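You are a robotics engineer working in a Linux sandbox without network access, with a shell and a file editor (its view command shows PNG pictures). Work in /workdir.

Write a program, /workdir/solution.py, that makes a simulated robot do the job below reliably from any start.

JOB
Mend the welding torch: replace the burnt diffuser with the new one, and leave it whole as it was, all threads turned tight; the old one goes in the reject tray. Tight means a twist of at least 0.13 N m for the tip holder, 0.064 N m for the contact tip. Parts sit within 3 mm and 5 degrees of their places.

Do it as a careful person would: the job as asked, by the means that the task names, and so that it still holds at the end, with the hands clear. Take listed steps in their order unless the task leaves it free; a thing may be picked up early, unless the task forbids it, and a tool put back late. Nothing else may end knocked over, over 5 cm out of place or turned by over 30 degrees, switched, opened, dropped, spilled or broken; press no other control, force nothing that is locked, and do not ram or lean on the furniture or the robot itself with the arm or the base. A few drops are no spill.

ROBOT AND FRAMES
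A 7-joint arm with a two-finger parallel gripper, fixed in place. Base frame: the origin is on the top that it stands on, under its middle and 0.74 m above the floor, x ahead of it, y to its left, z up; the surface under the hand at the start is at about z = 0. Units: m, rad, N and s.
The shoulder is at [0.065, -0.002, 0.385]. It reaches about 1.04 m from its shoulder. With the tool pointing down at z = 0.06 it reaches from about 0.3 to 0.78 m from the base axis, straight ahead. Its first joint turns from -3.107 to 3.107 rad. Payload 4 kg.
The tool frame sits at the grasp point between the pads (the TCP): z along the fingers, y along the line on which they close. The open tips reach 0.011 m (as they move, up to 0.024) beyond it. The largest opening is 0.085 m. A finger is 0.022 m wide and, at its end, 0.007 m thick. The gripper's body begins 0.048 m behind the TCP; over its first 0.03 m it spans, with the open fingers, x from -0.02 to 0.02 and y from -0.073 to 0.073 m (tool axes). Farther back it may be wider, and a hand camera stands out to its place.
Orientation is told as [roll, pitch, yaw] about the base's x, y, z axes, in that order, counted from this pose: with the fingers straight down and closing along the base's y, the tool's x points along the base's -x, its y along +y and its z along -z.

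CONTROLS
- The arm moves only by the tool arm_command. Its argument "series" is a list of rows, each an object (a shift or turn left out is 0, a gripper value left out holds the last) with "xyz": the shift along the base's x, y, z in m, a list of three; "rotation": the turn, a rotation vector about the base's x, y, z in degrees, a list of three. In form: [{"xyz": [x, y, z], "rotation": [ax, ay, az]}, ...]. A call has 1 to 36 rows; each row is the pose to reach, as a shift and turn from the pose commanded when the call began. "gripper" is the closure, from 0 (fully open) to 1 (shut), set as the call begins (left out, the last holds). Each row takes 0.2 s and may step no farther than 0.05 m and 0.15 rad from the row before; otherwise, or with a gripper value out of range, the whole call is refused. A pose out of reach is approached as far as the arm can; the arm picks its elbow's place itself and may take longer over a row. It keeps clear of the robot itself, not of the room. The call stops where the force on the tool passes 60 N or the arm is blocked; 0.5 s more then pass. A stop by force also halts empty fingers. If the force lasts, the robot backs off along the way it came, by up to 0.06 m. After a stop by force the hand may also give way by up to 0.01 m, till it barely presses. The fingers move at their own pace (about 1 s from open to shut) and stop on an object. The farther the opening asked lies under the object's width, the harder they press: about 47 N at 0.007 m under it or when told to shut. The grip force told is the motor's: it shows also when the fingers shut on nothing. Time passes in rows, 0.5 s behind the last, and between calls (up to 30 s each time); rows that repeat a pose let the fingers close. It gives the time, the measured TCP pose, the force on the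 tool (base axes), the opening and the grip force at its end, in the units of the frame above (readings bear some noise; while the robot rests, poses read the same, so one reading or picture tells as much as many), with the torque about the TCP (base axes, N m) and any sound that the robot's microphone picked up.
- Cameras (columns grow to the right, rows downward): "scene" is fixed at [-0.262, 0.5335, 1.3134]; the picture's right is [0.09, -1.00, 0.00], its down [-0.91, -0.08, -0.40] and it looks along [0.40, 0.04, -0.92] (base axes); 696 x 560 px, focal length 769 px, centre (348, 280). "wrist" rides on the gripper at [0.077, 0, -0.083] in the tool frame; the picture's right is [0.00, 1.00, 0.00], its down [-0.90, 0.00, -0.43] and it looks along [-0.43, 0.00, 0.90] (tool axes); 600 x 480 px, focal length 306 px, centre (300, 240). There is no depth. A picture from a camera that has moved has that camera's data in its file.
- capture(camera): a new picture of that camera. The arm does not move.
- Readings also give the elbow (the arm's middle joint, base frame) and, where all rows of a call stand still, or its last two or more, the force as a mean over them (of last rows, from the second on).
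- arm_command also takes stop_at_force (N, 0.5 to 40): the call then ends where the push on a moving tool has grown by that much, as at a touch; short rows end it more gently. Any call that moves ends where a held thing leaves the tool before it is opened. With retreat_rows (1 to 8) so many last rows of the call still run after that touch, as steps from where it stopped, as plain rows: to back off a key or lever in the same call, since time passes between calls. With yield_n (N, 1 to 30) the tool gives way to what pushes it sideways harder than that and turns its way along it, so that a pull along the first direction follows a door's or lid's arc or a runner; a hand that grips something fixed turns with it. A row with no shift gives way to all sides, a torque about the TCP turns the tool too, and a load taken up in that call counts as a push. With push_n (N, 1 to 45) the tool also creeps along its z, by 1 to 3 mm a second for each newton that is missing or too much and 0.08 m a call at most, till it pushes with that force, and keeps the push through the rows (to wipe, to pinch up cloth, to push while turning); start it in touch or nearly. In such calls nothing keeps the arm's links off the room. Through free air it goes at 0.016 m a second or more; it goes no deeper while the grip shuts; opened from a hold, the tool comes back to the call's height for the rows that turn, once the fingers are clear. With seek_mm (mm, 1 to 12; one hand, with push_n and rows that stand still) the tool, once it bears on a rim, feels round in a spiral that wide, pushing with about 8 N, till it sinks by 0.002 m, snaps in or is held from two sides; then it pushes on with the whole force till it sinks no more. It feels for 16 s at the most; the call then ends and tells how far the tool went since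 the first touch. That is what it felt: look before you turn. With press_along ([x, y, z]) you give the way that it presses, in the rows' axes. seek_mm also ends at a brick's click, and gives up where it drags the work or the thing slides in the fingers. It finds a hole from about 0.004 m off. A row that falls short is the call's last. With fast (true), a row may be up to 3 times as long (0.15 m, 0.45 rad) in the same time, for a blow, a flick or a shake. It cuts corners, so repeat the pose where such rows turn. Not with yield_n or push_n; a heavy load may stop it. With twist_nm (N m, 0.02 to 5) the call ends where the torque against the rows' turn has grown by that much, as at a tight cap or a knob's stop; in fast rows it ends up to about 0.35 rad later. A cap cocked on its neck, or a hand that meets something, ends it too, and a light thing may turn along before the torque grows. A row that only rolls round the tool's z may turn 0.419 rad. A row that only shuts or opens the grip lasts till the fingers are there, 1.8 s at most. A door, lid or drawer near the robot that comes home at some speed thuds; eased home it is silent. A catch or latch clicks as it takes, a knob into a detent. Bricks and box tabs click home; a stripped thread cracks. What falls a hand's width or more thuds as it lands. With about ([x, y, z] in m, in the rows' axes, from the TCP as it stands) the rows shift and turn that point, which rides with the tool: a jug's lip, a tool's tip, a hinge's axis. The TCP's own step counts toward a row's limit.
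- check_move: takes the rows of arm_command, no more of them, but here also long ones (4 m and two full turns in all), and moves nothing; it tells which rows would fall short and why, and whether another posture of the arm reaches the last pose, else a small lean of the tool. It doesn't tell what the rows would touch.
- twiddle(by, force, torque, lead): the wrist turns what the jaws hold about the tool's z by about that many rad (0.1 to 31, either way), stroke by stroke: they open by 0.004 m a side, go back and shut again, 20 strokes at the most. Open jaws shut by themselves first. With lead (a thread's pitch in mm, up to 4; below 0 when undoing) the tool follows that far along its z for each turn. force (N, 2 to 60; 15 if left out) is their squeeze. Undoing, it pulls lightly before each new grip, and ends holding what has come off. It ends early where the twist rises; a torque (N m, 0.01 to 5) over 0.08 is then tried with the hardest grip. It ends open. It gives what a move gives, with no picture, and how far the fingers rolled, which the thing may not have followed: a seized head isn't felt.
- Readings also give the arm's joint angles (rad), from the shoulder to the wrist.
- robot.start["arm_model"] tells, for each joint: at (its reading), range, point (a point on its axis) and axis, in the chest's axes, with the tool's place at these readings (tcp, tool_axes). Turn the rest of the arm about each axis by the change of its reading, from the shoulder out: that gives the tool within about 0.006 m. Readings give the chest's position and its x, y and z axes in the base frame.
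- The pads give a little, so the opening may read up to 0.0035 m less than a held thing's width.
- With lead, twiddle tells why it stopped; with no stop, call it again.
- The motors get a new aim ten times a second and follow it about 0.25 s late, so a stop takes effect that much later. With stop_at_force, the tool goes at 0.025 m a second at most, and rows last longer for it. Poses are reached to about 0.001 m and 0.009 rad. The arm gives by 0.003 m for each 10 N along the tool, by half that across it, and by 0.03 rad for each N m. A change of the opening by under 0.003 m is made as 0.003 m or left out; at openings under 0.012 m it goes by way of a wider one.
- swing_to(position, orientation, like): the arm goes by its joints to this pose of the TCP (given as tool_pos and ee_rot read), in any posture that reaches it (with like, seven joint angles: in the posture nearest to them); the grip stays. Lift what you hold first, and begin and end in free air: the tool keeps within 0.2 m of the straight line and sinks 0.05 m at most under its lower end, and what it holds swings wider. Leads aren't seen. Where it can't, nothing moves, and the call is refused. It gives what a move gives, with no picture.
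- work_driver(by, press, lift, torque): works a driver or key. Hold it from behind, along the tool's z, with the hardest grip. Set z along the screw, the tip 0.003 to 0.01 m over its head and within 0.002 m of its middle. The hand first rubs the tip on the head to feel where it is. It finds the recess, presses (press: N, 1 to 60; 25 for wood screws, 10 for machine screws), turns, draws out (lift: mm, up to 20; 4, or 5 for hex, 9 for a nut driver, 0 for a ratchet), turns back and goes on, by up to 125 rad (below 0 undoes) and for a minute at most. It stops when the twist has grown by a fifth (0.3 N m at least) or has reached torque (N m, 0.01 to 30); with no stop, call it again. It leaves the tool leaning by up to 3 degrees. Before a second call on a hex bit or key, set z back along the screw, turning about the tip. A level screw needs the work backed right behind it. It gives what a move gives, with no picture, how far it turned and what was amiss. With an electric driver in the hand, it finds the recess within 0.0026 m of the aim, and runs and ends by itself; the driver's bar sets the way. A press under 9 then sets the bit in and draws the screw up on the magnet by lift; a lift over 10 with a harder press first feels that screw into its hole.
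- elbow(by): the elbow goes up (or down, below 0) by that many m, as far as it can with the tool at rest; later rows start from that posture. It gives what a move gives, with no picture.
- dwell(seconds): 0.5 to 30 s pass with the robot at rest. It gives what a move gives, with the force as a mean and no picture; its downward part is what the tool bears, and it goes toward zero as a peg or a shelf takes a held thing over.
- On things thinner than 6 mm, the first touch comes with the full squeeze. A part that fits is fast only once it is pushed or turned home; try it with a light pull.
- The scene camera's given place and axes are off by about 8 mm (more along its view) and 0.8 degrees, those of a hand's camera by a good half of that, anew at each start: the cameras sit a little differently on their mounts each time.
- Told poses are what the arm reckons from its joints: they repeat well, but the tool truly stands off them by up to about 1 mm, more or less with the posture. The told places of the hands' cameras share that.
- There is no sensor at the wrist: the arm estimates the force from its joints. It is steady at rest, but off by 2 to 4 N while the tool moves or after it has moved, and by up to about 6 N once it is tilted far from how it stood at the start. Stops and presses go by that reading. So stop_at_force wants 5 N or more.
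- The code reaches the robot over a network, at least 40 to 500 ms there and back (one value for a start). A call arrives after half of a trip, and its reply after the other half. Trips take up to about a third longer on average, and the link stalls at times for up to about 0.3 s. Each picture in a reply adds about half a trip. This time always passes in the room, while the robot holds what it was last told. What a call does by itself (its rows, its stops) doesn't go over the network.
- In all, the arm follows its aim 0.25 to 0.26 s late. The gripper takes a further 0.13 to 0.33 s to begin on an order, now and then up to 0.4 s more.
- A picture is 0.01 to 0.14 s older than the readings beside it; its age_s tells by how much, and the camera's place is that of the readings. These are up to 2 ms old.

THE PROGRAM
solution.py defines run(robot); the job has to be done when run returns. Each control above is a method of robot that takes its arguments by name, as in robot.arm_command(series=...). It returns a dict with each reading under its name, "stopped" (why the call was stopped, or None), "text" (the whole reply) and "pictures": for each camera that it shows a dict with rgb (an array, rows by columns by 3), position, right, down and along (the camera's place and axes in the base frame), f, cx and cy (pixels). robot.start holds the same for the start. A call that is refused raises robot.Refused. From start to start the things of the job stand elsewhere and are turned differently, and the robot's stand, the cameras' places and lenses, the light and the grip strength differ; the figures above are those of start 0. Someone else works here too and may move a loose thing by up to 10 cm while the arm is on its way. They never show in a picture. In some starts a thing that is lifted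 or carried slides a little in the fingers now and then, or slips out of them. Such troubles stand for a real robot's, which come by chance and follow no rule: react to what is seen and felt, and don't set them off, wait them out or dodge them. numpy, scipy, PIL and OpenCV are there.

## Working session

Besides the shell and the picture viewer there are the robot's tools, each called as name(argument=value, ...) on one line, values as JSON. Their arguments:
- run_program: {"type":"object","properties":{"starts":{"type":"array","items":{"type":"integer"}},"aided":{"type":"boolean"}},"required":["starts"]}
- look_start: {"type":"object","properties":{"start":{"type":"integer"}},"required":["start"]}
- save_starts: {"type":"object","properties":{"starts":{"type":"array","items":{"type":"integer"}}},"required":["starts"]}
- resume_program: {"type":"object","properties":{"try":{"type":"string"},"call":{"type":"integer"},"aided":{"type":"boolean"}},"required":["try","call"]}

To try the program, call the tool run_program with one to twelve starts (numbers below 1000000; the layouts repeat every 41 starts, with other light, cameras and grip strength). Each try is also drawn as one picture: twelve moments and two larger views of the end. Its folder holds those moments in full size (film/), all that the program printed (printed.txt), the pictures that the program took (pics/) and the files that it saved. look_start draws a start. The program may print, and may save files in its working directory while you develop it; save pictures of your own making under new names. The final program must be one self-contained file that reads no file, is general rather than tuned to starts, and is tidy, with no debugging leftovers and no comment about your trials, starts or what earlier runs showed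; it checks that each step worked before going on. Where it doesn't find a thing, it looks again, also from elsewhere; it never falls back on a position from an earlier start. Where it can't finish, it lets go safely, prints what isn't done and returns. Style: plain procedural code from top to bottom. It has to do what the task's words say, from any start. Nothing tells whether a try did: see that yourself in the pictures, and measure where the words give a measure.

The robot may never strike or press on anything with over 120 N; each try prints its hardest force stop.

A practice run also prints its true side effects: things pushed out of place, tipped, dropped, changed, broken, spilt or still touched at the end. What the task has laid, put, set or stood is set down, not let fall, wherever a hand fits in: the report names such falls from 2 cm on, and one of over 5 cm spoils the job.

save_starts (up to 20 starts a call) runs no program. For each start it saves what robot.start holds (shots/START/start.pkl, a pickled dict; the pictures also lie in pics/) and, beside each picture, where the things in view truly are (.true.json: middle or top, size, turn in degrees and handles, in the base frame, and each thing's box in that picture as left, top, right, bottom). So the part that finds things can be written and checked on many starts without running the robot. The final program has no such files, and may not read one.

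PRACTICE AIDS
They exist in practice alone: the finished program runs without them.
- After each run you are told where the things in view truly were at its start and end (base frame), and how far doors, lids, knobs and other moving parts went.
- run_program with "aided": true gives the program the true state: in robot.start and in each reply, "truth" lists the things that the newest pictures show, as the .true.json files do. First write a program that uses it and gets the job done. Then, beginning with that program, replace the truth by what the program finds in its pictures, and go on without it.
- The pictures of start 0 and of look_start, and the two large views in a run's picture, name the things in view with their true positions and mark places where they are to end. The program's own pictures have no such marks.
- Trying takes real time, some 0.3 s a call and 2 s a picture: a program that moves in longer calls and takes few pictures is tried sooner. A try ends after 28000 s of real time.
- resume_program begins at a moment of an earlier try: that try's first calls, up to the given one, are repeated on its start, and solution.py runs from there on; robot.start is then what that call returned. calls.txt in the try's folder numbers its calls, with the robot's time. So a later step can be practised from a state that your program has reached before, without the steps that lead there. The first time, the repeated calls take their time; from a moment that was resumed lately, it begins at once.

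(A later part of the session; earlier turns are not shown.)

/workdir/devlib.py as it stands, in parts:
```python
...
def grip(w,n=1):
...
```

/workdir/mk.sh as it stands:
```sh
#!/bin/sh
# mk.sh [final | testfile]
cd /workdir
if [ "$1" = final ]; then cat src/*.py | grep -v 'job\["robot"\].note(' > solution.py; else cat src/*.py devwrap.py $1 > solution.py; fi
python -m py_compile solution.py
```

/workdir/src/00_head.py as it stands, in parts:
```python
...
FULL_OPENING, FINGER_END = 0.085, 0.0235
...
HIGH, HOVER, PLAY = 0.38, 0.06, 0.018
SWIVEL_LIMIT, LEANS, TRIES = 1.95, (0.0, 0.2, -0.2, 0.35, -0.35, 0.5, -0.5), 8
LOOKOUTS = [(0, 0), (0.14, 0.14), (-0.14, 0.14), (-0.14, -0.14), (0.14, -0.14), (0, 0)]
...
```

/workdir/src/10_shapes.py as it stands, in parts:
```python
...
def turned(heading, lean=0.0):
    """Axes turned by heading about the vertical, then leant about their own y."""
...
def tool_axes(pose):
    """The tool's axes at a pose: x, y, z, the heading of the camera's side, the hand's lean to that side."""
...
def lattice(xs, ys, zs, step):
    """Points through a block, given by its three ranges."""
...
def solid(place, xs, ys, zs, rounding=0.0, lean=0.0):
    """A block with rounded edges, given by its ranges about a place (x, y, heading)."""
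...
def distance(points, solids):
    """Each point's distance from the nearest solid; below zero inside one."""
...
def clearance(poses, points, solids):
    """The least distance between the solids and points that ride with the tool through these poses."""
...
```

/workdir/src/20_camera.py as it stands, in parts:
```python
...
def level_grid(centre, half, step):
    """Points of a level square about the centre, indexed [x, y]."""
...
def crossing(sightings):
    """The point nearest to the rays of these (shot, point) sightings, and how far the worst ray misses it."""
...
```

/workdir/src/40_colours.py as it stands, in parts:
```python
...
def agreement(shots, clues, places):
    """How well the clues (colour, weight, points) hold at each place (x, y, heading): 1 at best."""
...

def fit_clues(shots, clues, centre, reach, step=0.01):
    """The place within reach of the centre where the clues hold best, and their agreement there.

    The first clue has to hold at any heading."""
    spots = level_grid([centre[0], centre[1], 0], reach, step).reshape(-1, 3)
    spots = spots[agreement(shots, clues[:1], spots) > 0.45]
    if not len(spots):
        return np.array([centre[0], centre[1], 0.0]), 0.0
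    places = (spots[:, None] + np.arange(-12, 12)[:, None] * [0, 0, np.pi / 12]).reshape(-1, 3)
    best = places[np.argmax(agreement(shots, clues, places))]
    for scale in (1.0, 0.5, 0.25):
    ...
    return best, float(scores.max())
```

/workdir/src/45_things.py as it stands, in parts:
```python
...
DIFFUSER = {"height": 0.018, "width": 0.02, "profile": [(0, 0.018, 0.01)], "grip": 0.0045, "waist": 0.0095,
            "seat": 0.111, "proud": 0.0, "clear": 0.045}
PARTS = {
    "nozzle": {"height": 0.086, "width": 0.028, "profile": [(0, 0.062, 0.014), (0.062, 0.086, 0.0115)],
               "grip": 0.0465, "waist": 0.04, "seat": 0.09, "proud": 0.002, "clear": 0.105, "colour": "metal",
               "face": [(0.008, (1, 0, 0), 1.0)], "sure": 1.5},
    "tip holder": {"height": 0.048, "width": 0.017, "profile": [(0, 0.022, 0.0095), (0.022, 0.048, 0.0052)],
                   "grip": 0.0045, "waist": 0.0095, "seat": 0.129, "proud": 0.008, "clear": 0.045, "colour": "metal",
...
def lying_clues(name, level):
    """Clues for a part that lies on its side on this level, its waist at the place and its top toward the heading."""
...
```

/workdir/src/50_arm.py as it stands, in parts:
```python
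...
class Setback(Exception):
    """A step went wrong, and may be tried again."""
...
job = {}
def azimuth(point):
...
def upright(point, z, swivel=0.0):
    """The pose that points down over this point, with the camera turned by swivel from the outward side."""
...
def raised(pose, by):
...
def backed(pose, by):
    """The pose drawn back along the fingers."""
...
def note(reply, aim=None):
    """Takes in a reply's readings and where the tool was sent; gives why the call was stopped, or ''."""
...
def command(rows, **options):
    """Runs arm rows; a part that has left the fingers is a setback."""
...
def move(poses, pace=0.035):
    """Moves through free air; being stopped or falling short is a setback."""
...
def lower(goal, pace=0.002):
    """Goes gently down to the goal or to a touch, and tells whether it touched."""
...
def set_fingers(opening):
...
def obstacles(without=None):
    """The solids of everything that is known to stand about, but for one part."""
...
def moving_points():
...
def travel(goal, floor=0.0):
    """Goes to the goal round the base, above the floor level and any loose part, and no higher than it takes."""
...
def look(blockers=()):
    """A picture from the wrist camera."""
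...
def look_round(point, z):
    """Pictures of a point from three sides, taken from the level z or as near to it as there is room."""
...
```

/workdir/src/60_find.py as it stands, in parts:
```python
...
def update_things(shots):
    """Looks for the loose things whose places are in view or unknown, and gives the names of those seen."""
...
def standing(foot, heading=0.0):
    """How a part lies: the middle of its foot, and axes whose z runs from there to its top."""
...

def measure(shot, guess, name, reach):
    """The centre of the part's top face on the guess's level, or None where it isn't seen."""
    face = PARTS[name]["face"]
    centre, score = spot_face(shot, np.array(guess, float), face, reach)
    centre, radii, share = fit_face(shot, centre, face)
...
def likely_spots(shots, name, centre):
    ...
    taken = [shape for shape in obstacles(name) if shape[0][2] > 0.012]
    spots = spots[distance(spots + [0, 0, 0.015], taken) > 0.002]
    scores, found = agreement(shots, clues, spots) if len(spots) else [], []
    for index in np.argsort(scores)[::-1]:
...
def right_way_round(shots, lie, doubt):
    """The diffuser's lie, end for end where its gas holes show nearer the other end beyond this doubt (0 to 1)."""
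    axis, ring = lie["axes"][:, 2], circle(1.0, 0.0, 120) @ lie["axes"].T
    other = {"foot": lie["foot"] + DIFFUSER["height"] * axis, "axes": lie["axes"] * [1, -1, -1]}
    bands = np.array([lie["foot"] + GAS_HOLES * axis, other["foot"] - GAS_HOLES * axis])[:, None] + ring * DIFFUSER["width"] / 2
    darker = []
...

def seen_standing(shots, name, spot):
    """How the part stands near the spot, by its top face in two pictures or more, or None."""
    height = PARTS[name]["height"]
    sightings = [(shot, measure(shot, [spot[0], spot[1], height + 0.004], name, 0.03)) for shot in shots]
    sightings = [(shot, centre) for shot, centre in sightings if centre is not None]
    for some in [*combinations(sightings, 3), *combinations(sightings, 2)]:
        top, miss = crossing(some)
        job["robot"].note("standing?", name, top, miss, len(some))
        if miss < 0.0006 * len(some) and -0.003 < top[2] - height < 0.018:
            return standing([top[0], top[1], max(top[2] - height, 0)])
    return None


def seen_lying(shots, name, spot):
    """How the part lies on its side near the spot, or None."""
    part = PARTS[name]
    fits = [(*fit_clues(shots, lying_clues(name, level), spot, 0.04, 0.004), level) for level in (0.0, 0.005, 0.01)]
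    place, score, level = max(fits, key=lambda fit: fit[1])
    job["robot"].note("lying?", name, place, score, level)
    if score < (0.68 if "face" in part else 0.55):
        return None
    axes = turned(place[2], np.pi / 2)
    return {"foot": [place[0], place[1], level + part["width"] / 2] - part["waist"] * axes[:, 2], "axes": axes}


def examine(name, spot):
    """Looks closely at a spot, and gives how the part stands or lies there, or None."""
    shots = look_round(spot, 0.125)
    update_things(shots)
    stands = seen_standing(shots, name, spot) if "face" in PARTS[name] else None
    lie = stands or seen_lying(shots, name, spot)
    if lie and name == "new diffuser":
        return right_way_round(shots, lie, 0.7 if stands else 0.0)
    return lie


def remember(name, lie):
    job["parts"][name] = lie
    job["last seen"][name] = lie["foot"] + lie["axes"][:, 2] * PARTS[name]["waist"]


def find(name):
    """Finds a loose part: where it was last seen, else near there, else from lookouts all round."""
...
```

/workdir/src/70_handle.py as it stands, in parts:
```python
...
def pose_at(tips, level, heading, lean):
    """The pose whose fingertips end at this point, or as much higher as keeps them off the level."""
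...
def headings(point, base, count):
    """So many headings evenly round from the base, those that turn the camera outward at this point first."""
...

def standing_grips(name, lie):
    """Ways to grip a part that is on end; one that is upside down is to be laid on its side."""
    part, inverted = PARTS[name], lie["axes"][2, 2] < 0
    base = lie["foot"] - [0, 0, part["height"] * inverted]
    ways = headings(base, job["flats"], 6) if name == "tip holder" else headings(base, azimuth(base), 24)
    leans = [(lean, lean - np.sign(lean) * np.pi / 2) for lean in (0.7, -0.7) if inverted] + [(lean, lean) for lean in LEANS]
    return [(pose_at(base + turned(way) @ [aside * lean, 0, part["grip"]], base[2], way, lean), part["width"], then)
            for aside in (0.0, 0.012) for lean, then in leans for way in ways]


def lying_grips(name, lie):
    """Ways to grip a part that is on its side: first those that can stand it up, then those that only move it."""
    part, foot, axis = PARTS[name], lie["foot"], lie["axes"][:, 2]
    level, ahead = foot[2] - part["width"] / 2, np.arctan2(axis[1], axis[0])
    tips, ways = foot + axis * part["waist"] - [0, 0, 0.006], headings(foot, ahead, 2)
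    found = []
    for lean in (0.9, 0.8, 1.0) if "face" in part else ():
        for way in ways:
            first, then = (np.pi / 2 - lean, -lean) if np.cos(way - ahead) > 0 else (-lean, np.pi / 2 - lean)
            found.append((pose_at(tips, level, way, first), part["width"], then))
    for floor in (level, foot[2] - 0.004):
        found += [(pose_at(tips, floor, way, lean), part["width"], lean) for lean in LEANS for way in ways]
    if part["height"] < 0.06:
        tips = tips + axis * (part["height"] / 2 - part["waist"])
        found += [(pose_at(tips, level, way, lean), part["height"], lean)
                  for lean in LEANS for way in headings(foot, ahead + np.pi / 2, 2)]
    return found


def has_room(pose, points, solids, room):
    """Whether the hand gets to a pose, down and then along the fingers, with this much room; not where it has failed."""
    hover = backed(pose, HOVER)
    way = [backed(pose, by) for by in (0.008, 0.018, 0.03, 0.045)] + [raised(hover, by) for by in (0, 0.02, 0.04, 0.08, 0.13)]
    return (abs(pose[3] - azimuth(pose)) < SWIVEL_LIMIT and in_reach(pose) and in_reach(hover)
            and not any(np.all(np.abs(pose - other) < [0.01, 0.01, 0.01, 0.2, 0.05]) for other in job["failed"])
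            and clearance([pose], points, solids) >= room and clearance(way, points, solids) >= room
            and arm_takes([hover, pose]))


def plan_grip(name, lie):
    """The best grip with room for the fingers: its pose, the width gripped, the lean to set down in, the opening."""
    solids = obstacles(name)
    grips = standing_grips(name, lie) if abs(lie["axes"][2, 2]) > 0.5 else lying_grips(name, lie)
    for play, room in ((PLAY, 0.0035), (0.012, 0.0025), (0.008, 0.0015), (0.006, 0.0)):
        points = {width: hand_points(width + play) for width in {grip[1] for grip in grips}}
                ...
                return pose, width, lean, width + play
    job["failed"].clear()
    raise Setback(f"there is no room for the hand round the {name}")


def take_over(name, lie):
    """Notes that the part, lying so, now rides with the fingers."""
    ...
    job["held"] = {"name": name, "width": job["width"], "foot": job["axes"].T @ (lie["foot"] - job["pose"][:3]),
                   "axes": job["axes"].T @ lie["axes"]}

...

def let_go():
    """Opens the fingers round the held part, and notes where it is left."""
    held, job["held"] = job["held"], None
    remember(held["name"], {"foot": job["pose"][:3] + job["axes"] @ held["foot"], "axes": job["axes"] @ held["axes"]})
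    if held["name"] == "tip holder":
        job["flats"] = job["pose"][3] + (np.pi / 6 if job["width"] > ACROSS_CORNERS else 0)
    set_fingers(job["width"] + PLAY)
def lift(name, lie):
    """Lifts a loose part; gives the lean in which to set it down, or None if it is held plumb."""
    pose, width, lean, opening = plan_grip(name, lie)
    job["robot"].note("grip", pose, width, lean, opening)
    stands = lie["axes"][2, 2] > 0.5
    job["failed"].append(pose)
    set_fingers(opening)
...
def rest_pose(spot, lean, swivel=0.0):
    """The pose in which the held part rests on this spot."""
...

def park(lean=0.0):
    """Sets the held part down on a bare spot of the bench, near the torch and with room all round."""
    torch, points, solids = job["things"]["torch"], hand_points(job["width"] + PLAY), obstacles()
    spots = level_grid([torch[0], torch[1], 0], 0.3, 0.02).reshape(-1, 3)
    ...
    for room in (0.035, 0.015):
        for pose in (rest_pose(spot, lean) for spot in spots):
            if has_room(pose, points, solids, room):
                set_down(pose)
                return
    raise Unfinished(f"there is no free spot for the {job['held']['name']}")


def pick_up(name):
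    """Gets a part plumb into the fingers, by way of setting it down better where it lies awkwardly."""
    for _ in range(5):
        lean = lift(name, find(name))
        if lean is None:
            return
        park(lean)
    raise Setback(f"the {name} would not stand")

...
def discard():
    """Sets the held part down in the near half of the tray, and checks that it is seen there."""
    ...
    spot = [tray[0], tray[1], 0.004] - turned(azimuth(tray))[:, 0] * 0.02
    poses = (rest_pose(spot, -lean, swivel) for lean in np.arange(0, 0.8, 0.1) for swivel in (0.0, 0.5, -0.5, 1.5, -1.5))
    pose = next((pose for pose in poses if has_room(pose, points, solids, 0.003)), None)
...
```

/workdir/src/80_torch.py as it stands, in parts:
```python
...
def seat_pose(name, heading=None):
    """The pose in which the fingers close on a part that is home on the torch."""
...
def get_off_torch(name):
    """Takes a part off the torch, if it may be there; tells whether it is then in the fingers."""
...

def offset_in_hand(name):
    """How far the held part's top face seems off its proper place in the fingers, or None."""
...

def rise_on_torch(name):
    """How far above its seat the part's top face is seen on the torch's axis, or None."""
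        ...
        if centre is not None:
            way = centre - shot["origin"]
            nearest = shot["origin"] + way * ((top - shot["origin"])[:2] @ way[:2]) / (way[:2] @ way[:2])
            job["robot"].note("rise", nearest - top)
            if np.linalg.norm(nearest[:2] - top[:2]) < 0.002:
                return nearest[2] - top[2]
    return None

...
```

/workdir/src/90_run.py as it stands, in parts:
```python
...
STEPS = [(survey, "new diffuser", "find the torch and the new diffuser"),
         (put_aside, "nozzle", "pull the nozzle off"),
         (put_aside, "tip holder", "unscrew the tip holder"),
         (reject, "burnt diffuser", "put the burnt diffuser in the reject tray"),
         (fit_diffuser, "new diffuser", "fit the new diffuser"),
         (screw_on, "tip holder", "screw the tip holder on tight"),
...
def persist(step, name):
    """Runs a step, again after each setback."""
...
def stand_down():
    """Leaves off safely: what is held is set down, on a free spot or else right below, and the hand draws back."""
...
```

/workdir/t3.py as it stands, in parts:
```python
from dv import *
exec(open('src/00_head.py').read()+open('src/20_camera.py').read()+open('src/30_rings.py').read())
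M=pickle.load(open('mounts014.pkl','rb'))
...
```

View /workdir/v/a.png

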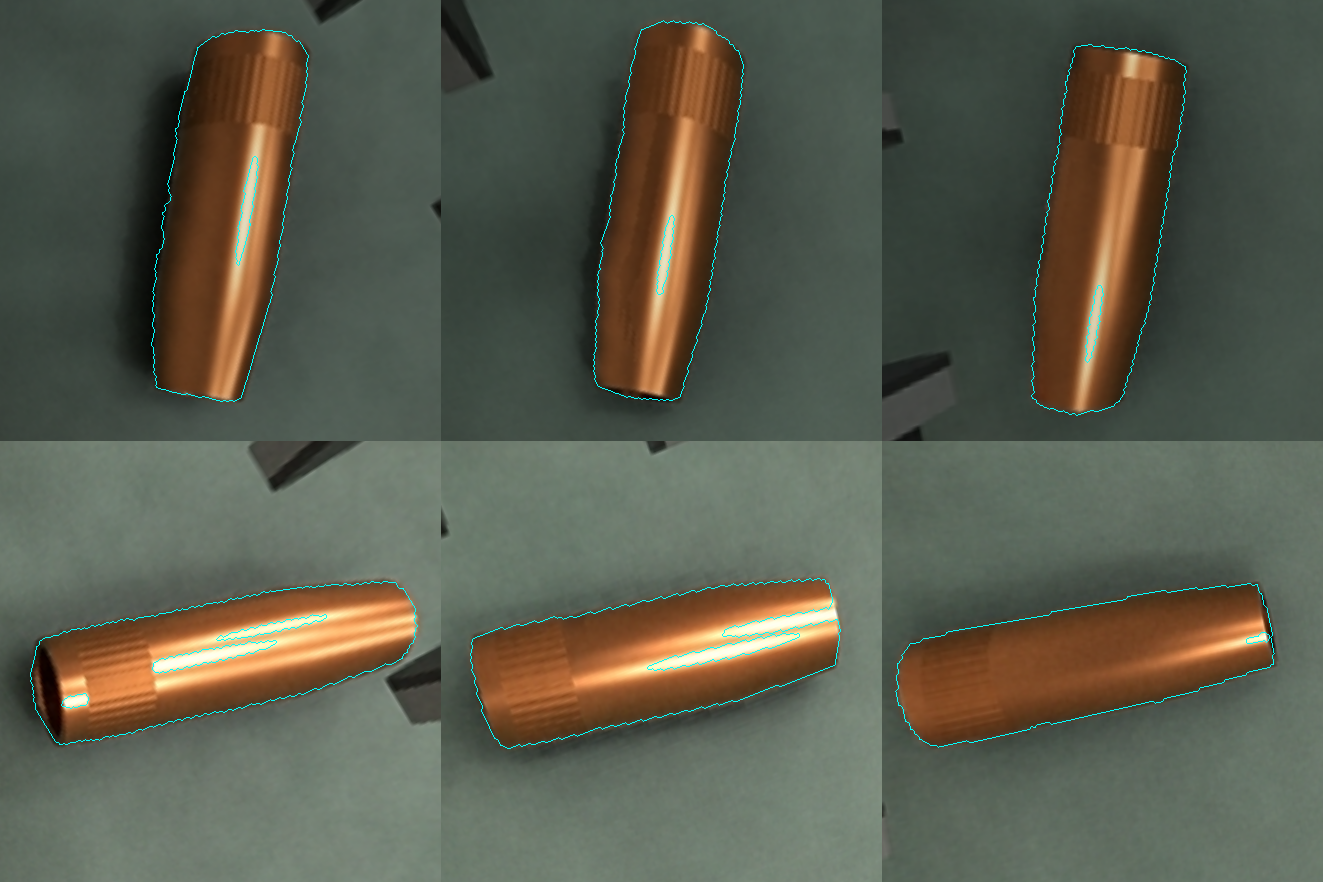

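```bash
cd /workdir && python - <<'E'
def edit(p,*pairs):
    s=open(p).read()
    for a,b in pairs:
        if isinstance(a,tuple):
            i=s.index(a[0]); j=s.index(a[1],i) if a[1] else len(s); s=s[:i]+b+s[j:]
        else:
            assert a in s,(p,a); s=s.replace(a,b)
    open(p,'w').write(s)
import inspect; open('ed.py','w').write('''def edit(p,*pairs):
    s=open(p).read()
    for a,b in pairs:
        if isinstance(a,tuple):
            i=s.index(a[0]); j=s.index(a[1],i) if a[1] else len(s); s=s[:i]+b+s[j:]
        else:
            assert a in s,(p,a); s=s.replace(a,b)
    open(p,'w').write(s)
''')
edit('src/40_colours.py',(("def fit_clues",None),'''def refine(shots, clues, place, step):
    """The best place for the clues within a step or two of this one, and their agreement there."""
    for scale in (1.0, 0.5, 0.25):
        places = place + scale * lattice((-1, 1), (-1, 1), (-1, 1), 0.34) * [step, step, 0.2]
        scores = agreement(shots, clues, places)
        place = places[scores > scores.max() - 0.01].mean(0)
    return place, float(scores.max())


def fit_clues(shots, clues, centre, reach, step=0.01):
    """The best place for the clues within reach of the centre, and their agreement; the first holds at any heading."""
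    spots = level_grid([centre[0], centre[1], 0], reach, step).reshape(-1, 3)
    spots = spots[agreement(shots, clues[:1], spots) > 0.45]
    if not len(spots):
        return np.array([centre[0], centre[1], 0.0]), 0.0
    places = (spots[:, None] + np.arange(-12, 12)[:, None] * [0, 0, np.pi / 12]).reshape(-1, 3)
    return refine(shots, clues, places[np.argmax(agreement(shots, clues, places))], step)
'''))
edit('src/45_things.py',
 ('''"profile": [(0, 0.062, 0.014), (0.062, 0.086, 0.0115)],
''','''
               "profile": [(0, 0.02, 0.014), (0.02, 0.062, 0.014), (0.062, 0.076, 0.013), (0.076, 0.086, 0.0108)],
'''),('"width": 0.028, \n','"width": 0.028,\n'),
 ('''"face": [(0.008, (1, 0, 0), 1.0)], "sure"''','''"face": [(0.008, (1, 0, 0), 1.0)], "heel": [(0.0125, (1, 0, 0), 1.0)], "sure"'''))
edit('src/60_find.py',
 ('''def measure(shot, guess, name, reach):
    """The centre of the part's top face on the guess's level, or None where it isn't seen."""
    face = PARTS[name]["face"]
''','''def end_for_end(name, lie):
    return {"foot": lie["foot"] + PARTS[name]["height"] * lie["axes"][:, 2], "axes": lie["axes"] * [1, -1, -1]}


def measure(shot, guess, name, reach, end="face"):
    """The centre of the part's upper end on the guess's level, or None where it isn't seen."""
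    face = PARTS[name][end]
'''),
 ('''    other = {"foot": lie["foot"] + DIFFUSER["height"] * axis, "axes": lie["axes"] * [1, -1, -1]}
''','''    other = end_for_end("new diffuser", lie)
'''),
 ('''    spots = spots[distance(spots + [0, 0, 0.015], taken) > 0.002]
''','''    if part["colour"] == "metal" and "tray" in job["things"]:
        taken.append(solid(job["things"]["tray"], (-0.075, 0.075), (-0.06, 0.06), (0, 0.03)))
    spots = spots[distance(spots + [0, 0, 0.015], taken) > 0.002]
'''),
 (("def seen_standing","def remember"),'''def seen_standing(shots, name, spot):
    """How the part stands near the spot, by its upper end in two pictures or more, or None."""
    height = PARTS[name]["height"]
    for end in (end for end in ("face", "heel") if end in PARTS[name]):
        sightings = [(shot, measure(shot, [spot[0], spot[1], height + 0.004], name, 0.03, end)) for shot in shots]
        sightings = [(shot, centre) for shot, centre in sightings if centre is not None]
        for some in [*combinations(sightings, 3), *combinations(sightings, 2)]:
            top, miss = crossing(some)
            job["robot"].note("standing?", name, end, top, miss, len(some))
            if miss < 0.0006 * len(some) and -0.003 < top[2] - height < 0.018:
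                lie = standing([top[0], top[1], max(top[2] - height, 0)])
                return lie if end == "face" else end_for_end(name, lie)
    return None


def seen_lying(shots, name, spot):
    """How the part lies on its side near the spot, or None."""
    part, fits = PARTS[name], []
    for level in (0.0, 0.005, 0.01):
        clues = lying_clues(name, level)
        place, score = fit_clues(shots, clues, spot, 0.04, 0.004)
        reversed_place = place + (part["height"] - 2 * part["waist"]) * turned(place[2])[:, 0] + [0, 0, np.pi]
        fits += [(place, score, level), (*refine(shots, clues, reversed_place, 0.004), level)]
    place, score, level = max(fits, key=lambda fit: fit[1])
    job["robot"].note("lying?", name, place, score, level, [round(fit[1], 2) for fit in fits])
    if score < (0.68 if "face" in part else 0.55):
        return None
    axes = turned(place[2], np.pi / 2)
    return {"foot": [place[0], place[1], level + part["width"] / 2] - part["waist"] * axes[:, 2], "axes": axes}


def examine(name, spot):
    """Looks closely at a spot, and gives how the part stands or lies there, or None."""
    shots = look_round(spot, 0.125)
    update_things(shots)
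    stands = seen_standing(shots, name, spot)
    lie = stands or seen_lying(shots, name, spot)
    if lie and name == "new diffuser":
        return right_way_round(shots, lie, 0.7 if stands else 0.0)
    return lie


'''))
edit('src/00_head.py',("SWIVEL_LIMIT, LEANS, TRIES = 1.95, (0.0, 0.2, -0.2, 0.35, -0.35, 0.5, -0.5), 8","SWIVEL_LIMIT, TRIES = 2.4, 20\nSWIVELS, LEANS = (0.0, 0.8, -0.8, 1.6, -1.6), (0.0, 0.2, -0.2, 0.35, -0.35, 0.5, -0.5)\nQUARTER_TURNS = [(lean, lean - np.pi / 2) for lean in (0.67, 0.76, 0.57)]"))
edit('src/70_handle.py',
 (("def standing_grips","def has_room"),'''def standing_grips(name, lie):
    """Ways to grip a part that is on end; one that is upside down is to be laid on its side."""
    part, inverted = PARTS[name], lie["axes"][2, 2] < 0
    base = lie["foot"] - [0, 0, part["height"] * inverted]
    ways = headings(base, job["flats"], 6) if name == "tip holder" else headings(base, azimuth(base), 24)
    leans = ([QUARTER_TURNS[0], QUARTER_TURNS[0][::-1]] if inverted else []) + [(lean, lean) for lean in LEANS]
    return [(pose_at(base + turned(way) @ [aside * lean, 0, part["grip"]], base[2], way, lean), part["width"], then)
            for aside in (0.0, 0.012) for lean, then in leans for way in ways]


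def raising_grips(name, lie):
    """Ways to grip a lying part aslant, so that a quarter turn of the hand stands it up."""
    part, foot, axis = PARTS[name], lie["foot"], lie["axes"][:, 2]
    level, ahead = foot[2] - part["width"] / 2, np.arctan2(axis[1], axis[0])
    tips, found = foot + axis * part["waist"] - [0, 0, 0.006], []
    for leans in QUARTER_TURNS:
        for way in headings(foot, ahead, 2):
            first, then = leans if np.cos(way - ahead) > 0 else leans[::-1]
            found.append((pose_at(tips, level, way, first), part["width"], then))
    return found


def shifting_grips(name, lie):
    """Ways to grip a lying part so as to lay it down elsewhere: across it, low or high, or by its ends."""
    part, foot, axis = PARTS[name], lie["foot"], lie["axes"][:, 2]
    level, ahead = foot[2] - part["width"] / 2, np.arctan2(axis[1], axis[0])
    stations = [part["waist"], 0.012, 0.058] if name == "nozzle" else [part["waist"]]
    found = [(pose_at(foot + axis * station - [0, 0, 0.006], floor, way, lean), part["width"], lean)
             for floor in (level, foot[2] - 0.004) for station in stations for lean in LEANS for way in headings(foot, ahead, 2)]
    if name != "nozzle":
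        found += [(pose_at(foot + axis * part["height"] / 2 - [0, 0, 0.006], level, way, lean), part["height"], lean)
                  for lean in LEANS for way in headings(foot, ahead + np.pi / 2, 2)]
    return found


def on_end(lie):
    return abs(lie["axes"][2, 2]) > 0.7


'''),
 ('''    grips = standing_grips(name, lie) if abs(lie["axes"][2, 2]) > 0.5 else lying_grips(name, lie)
''','''    if on_end(lie):
        grips = standing_grips(name, lie)
    else:
        grips = (raising_grips(name, lie) if "face" in PARTS[name] else []) + shifting_grips(name, lie)
'''),
 ('''def let_go():
    """Opens the fingers round the held part, and notes where it is left."""
    held, job["held"] = job["held"], None
    remember(held["name"], {"foot": job["pose"][:3] + job["axes"] @ held["foot"], "axes": job["axes"] @ held["axes"]})
    if held["name"] == "tip holder":
''','''def held_at(pose):
    """How the held part lies when the tool is at this pose."""
    return {"foot": pose[:3] + tool_axes(pose) @ job["held"]["foot"], "axes": tool_axes(pose) @ job["held"]["axes"]}


def let_go():
    """Opens the fingers round the held part, and notes where it is left."""
    name = job["held"]["name"]
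    remember(name, held_at(job["pose"]))
    job["held"] = None
    if name == "tip holder":
'''),
 ('''    stands = lie["axes"][2, 2] > 0.5
''','''    stands = lie["axes"][2, 2] > 0.7
'''),
 ('''    job["failed"].clear()
    move([raised(pose, 0.003), raised(backed(pose, HOVER), 0.003)], 0.012)
    return None if stands and lean == 0 else lean
''','''    job["failed"].clear()
    job["held"]["lean"] = lean
    move([raised(pose, 0.003), raised(backed(pose, HOVER), 0.003)], 0.012)
    return stands and lean == 0
'''),
 ('''"""Lifts a loose part; gives the lean in which to set it down, or None if it is held plumb."""''','''"""Lifts a loose part, and tells whether it is held upright and in line with the fingers."""'''),
 ('''"axes": job["axes"].T @ lie["axes"]}''','''"axes": job["axes"].T @ lie["axes"], "lean": 0.0}'''),
 ('''def park(lean=0.0):
    """Sets the held part down on a bare spot of the bench, near the torch and with room all round."""
''','''def handy(name, lie, points, solids):
    """Whether a part that is left so stands, or can be stood up with one grip."""
    return on_end(lie) or any(has_room(pose, points, solids, 0.01) for pose, _, _ in raising_grips(name, lie)[:2])


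def park():
    """Sets the held part down on a bare spot of the bench, near the torch and with room all round."""
    name, lean = job["held"]["name"], job["held"]["lean"]
'''),
 ('''        for pose in (rest_pose(spot, lean) for spot in spots):
            if has_room(pose, points, solids, room):
''','''        for pose in (rest_pose(spot, lean, swivel) for spot in spots for swivel in SWIVELS):
            if has_room(pose, points, solids, room) and handy(name, held_at(pose), points, solids):
'''),
 ('''{job['held']['name']}")


def pick_up''','''{name}")


def pick_up'''),
 ('''        lean = lift(name, find(name))
        if lean is None:
            return
        park(lean)
''','''        if lift(name, find(name)):
            return
        park()
'''),
 ("for lean in np.arange(0, 0.8, 0.1) for swivel in (0.0, 0.5, -0.5, 1.5, -1.5))","for lean in np.arange(0, 0.8, 0.1) for swivel in SWIVELS)"))
edit('src/80_torch.py',
 (("def offset_in_hand","def rise_on_torch"),'''def slide_in_hand(name):
    """How far the held part has slid along the fingers toward their tips, by where its top face is seen."""
    part, along = PARTS[name], job["axes"][:, 2]
    top = job["pose"][:3] + along * (FINGER_END + part["grip"] - part["height"])
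    shot = look()
    centre = measure(shot, top, name, 0.011)
    if centre is not None:
        point, miss = on_line(shot, centre, top, along)
        job["robot"].note("slide", (point - top) @ along, miss)
        if miss < 0.002 and abs((point - top) @ along) < 0.007:
            return (point - top) @ along
    raise Setback(f"the {name} sat askew in the fingers")


def slip_over(name):
    """Fetches a part and lowers it over the torch, feeling its way where it catches, till it is on."""
    part = PARTS[name]
    if get_off_torch(name):
        park()
    pick_up(name)
    travel(raised(seat_pose(name), part["clear"]))
    pose = raised(seat_pose(name), slide_in_hand(name))
    move([raised(pose, part["clear"] - 0.01)], 0.006)
    if not lower(raised(pose, -0.008), 0.003):
        raise Setback(f"the {name} found no seat")
    for _ in range(4):
        job["robot"].note("touch", job["pose"][:3] - pose[:3])
        if job["pose"][2] - pose[2] < part["proud"] + 0.005:
            break
        command([{"xyz": [0, 0, 0]}] * 3, push_n=8, seek_mm=4)
    if job["pose"][2] - pose[2] > part["proud"] + 0.005 or np.linalg.norm(job["pose"][:2] - pose[:2]) > 0.0025:
        raise Setback(f"the {name} did not go on")


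'''),
 ('''            way = centre - shot["origin"]
            nearest = shot["origin"] + way * ((top - shot["origin"])[:2] @ way[:2]) / (way[:2] @ way[:2])
            job["robot"].note("rise", nearest - top)
            if np.linalg.norm(nearest[:2] - top[:2]) < 0.002:
                return nearest[2] - top[2]
''','''            point, miss = on_line(shot, centre, top, np.array([0, 0, 1.0]))
            job["robot"].note("rise", point[2] - top[2], miss)
            if miss < 0.002:
                return point[2] - top[2]
'''))
s=open('src/20_camera.py').read()
open('src/20_camera.py','w').write(s+'''

def on_line(shot, seen, start, along):
    """The point of a line (start, unit direction) that is nearest to the shot's ray through a point, and how near."""
    ray = seen - shot["origin"]
    depth, station = np.linalg.lstsq(np.stack([ray, -along], 1), start - shot["origin"], rcond=None)[0]
    return start + station * along, np.linalg.norm(shot["origin"] + depth * ray - start - station * along)
''')
E
cat > x3.py <<'E'

def TEST(robot):
    job.clear()
    job.update({"robot": robot, "mount": np.zeros(6), "held": None, "things": {}, "parts": {}, "last seen": {}, "walls": [], "failed": []})
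    note(robot.start)
    for step,name,_ in STEPS[:3]: persist(step,name)
    rng=np.random.default_rng(int(abs(robot.start['pictures']['scene']['position'][0])*1e6))
    T=job['things']['torch']; names=list(PARTS); out=[]
    def fetch(name):
        if name=='burnt diffuser':
            if not get_off_torch(name): lift(name,find(name))
        elif not get_off_torch(name): pick_up(name)
    order=[n for k in range(2) for n in rng.permutation(names)]
    for name in map(str,order):
        if name not in names: continue
        n0=robot.n
        try:
            persist(fetch,name)
            a=rng.uniform(0,6.28); d=rng.uniform(0.03,0.12)
            if name=='burnt diffuser': a=T[2]+rng.normal(0,0.25); d=rng.uniform(0.03,0.24)
            p=upright(T[:2]+d*np.array([np.cos(a),np.sin(a)]),seat_pose(name)[2]+PARTS[name]['clear'])
            while clearance([p],moving_points(),obstacles())<0.01: p[2]+=0.02
            try: travel(p)
            except Setback: pass
            job['held']=None; job['last seen'][name]=job['pose'][:3]; set_fingers(job['width']+0.01); robot.note('DROP',name); n0=robot.n
            persist(fetch,name)
            out.append(f'{name[:4]}:{n0}+{robot.n-n0}')
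            def put(name):
                if not job['held']: fetch(name)
                if name=='burnt diffuser': discard()
                else: park()
            persist(put,name)
        except Unfinished as e:
            out.append(f'{name[:4]}:{n0} FAIL {e}'); names.remove(name); stand_down()
    print(*out)
E
./mk.sh x3.py
```

```text
(no output)
```

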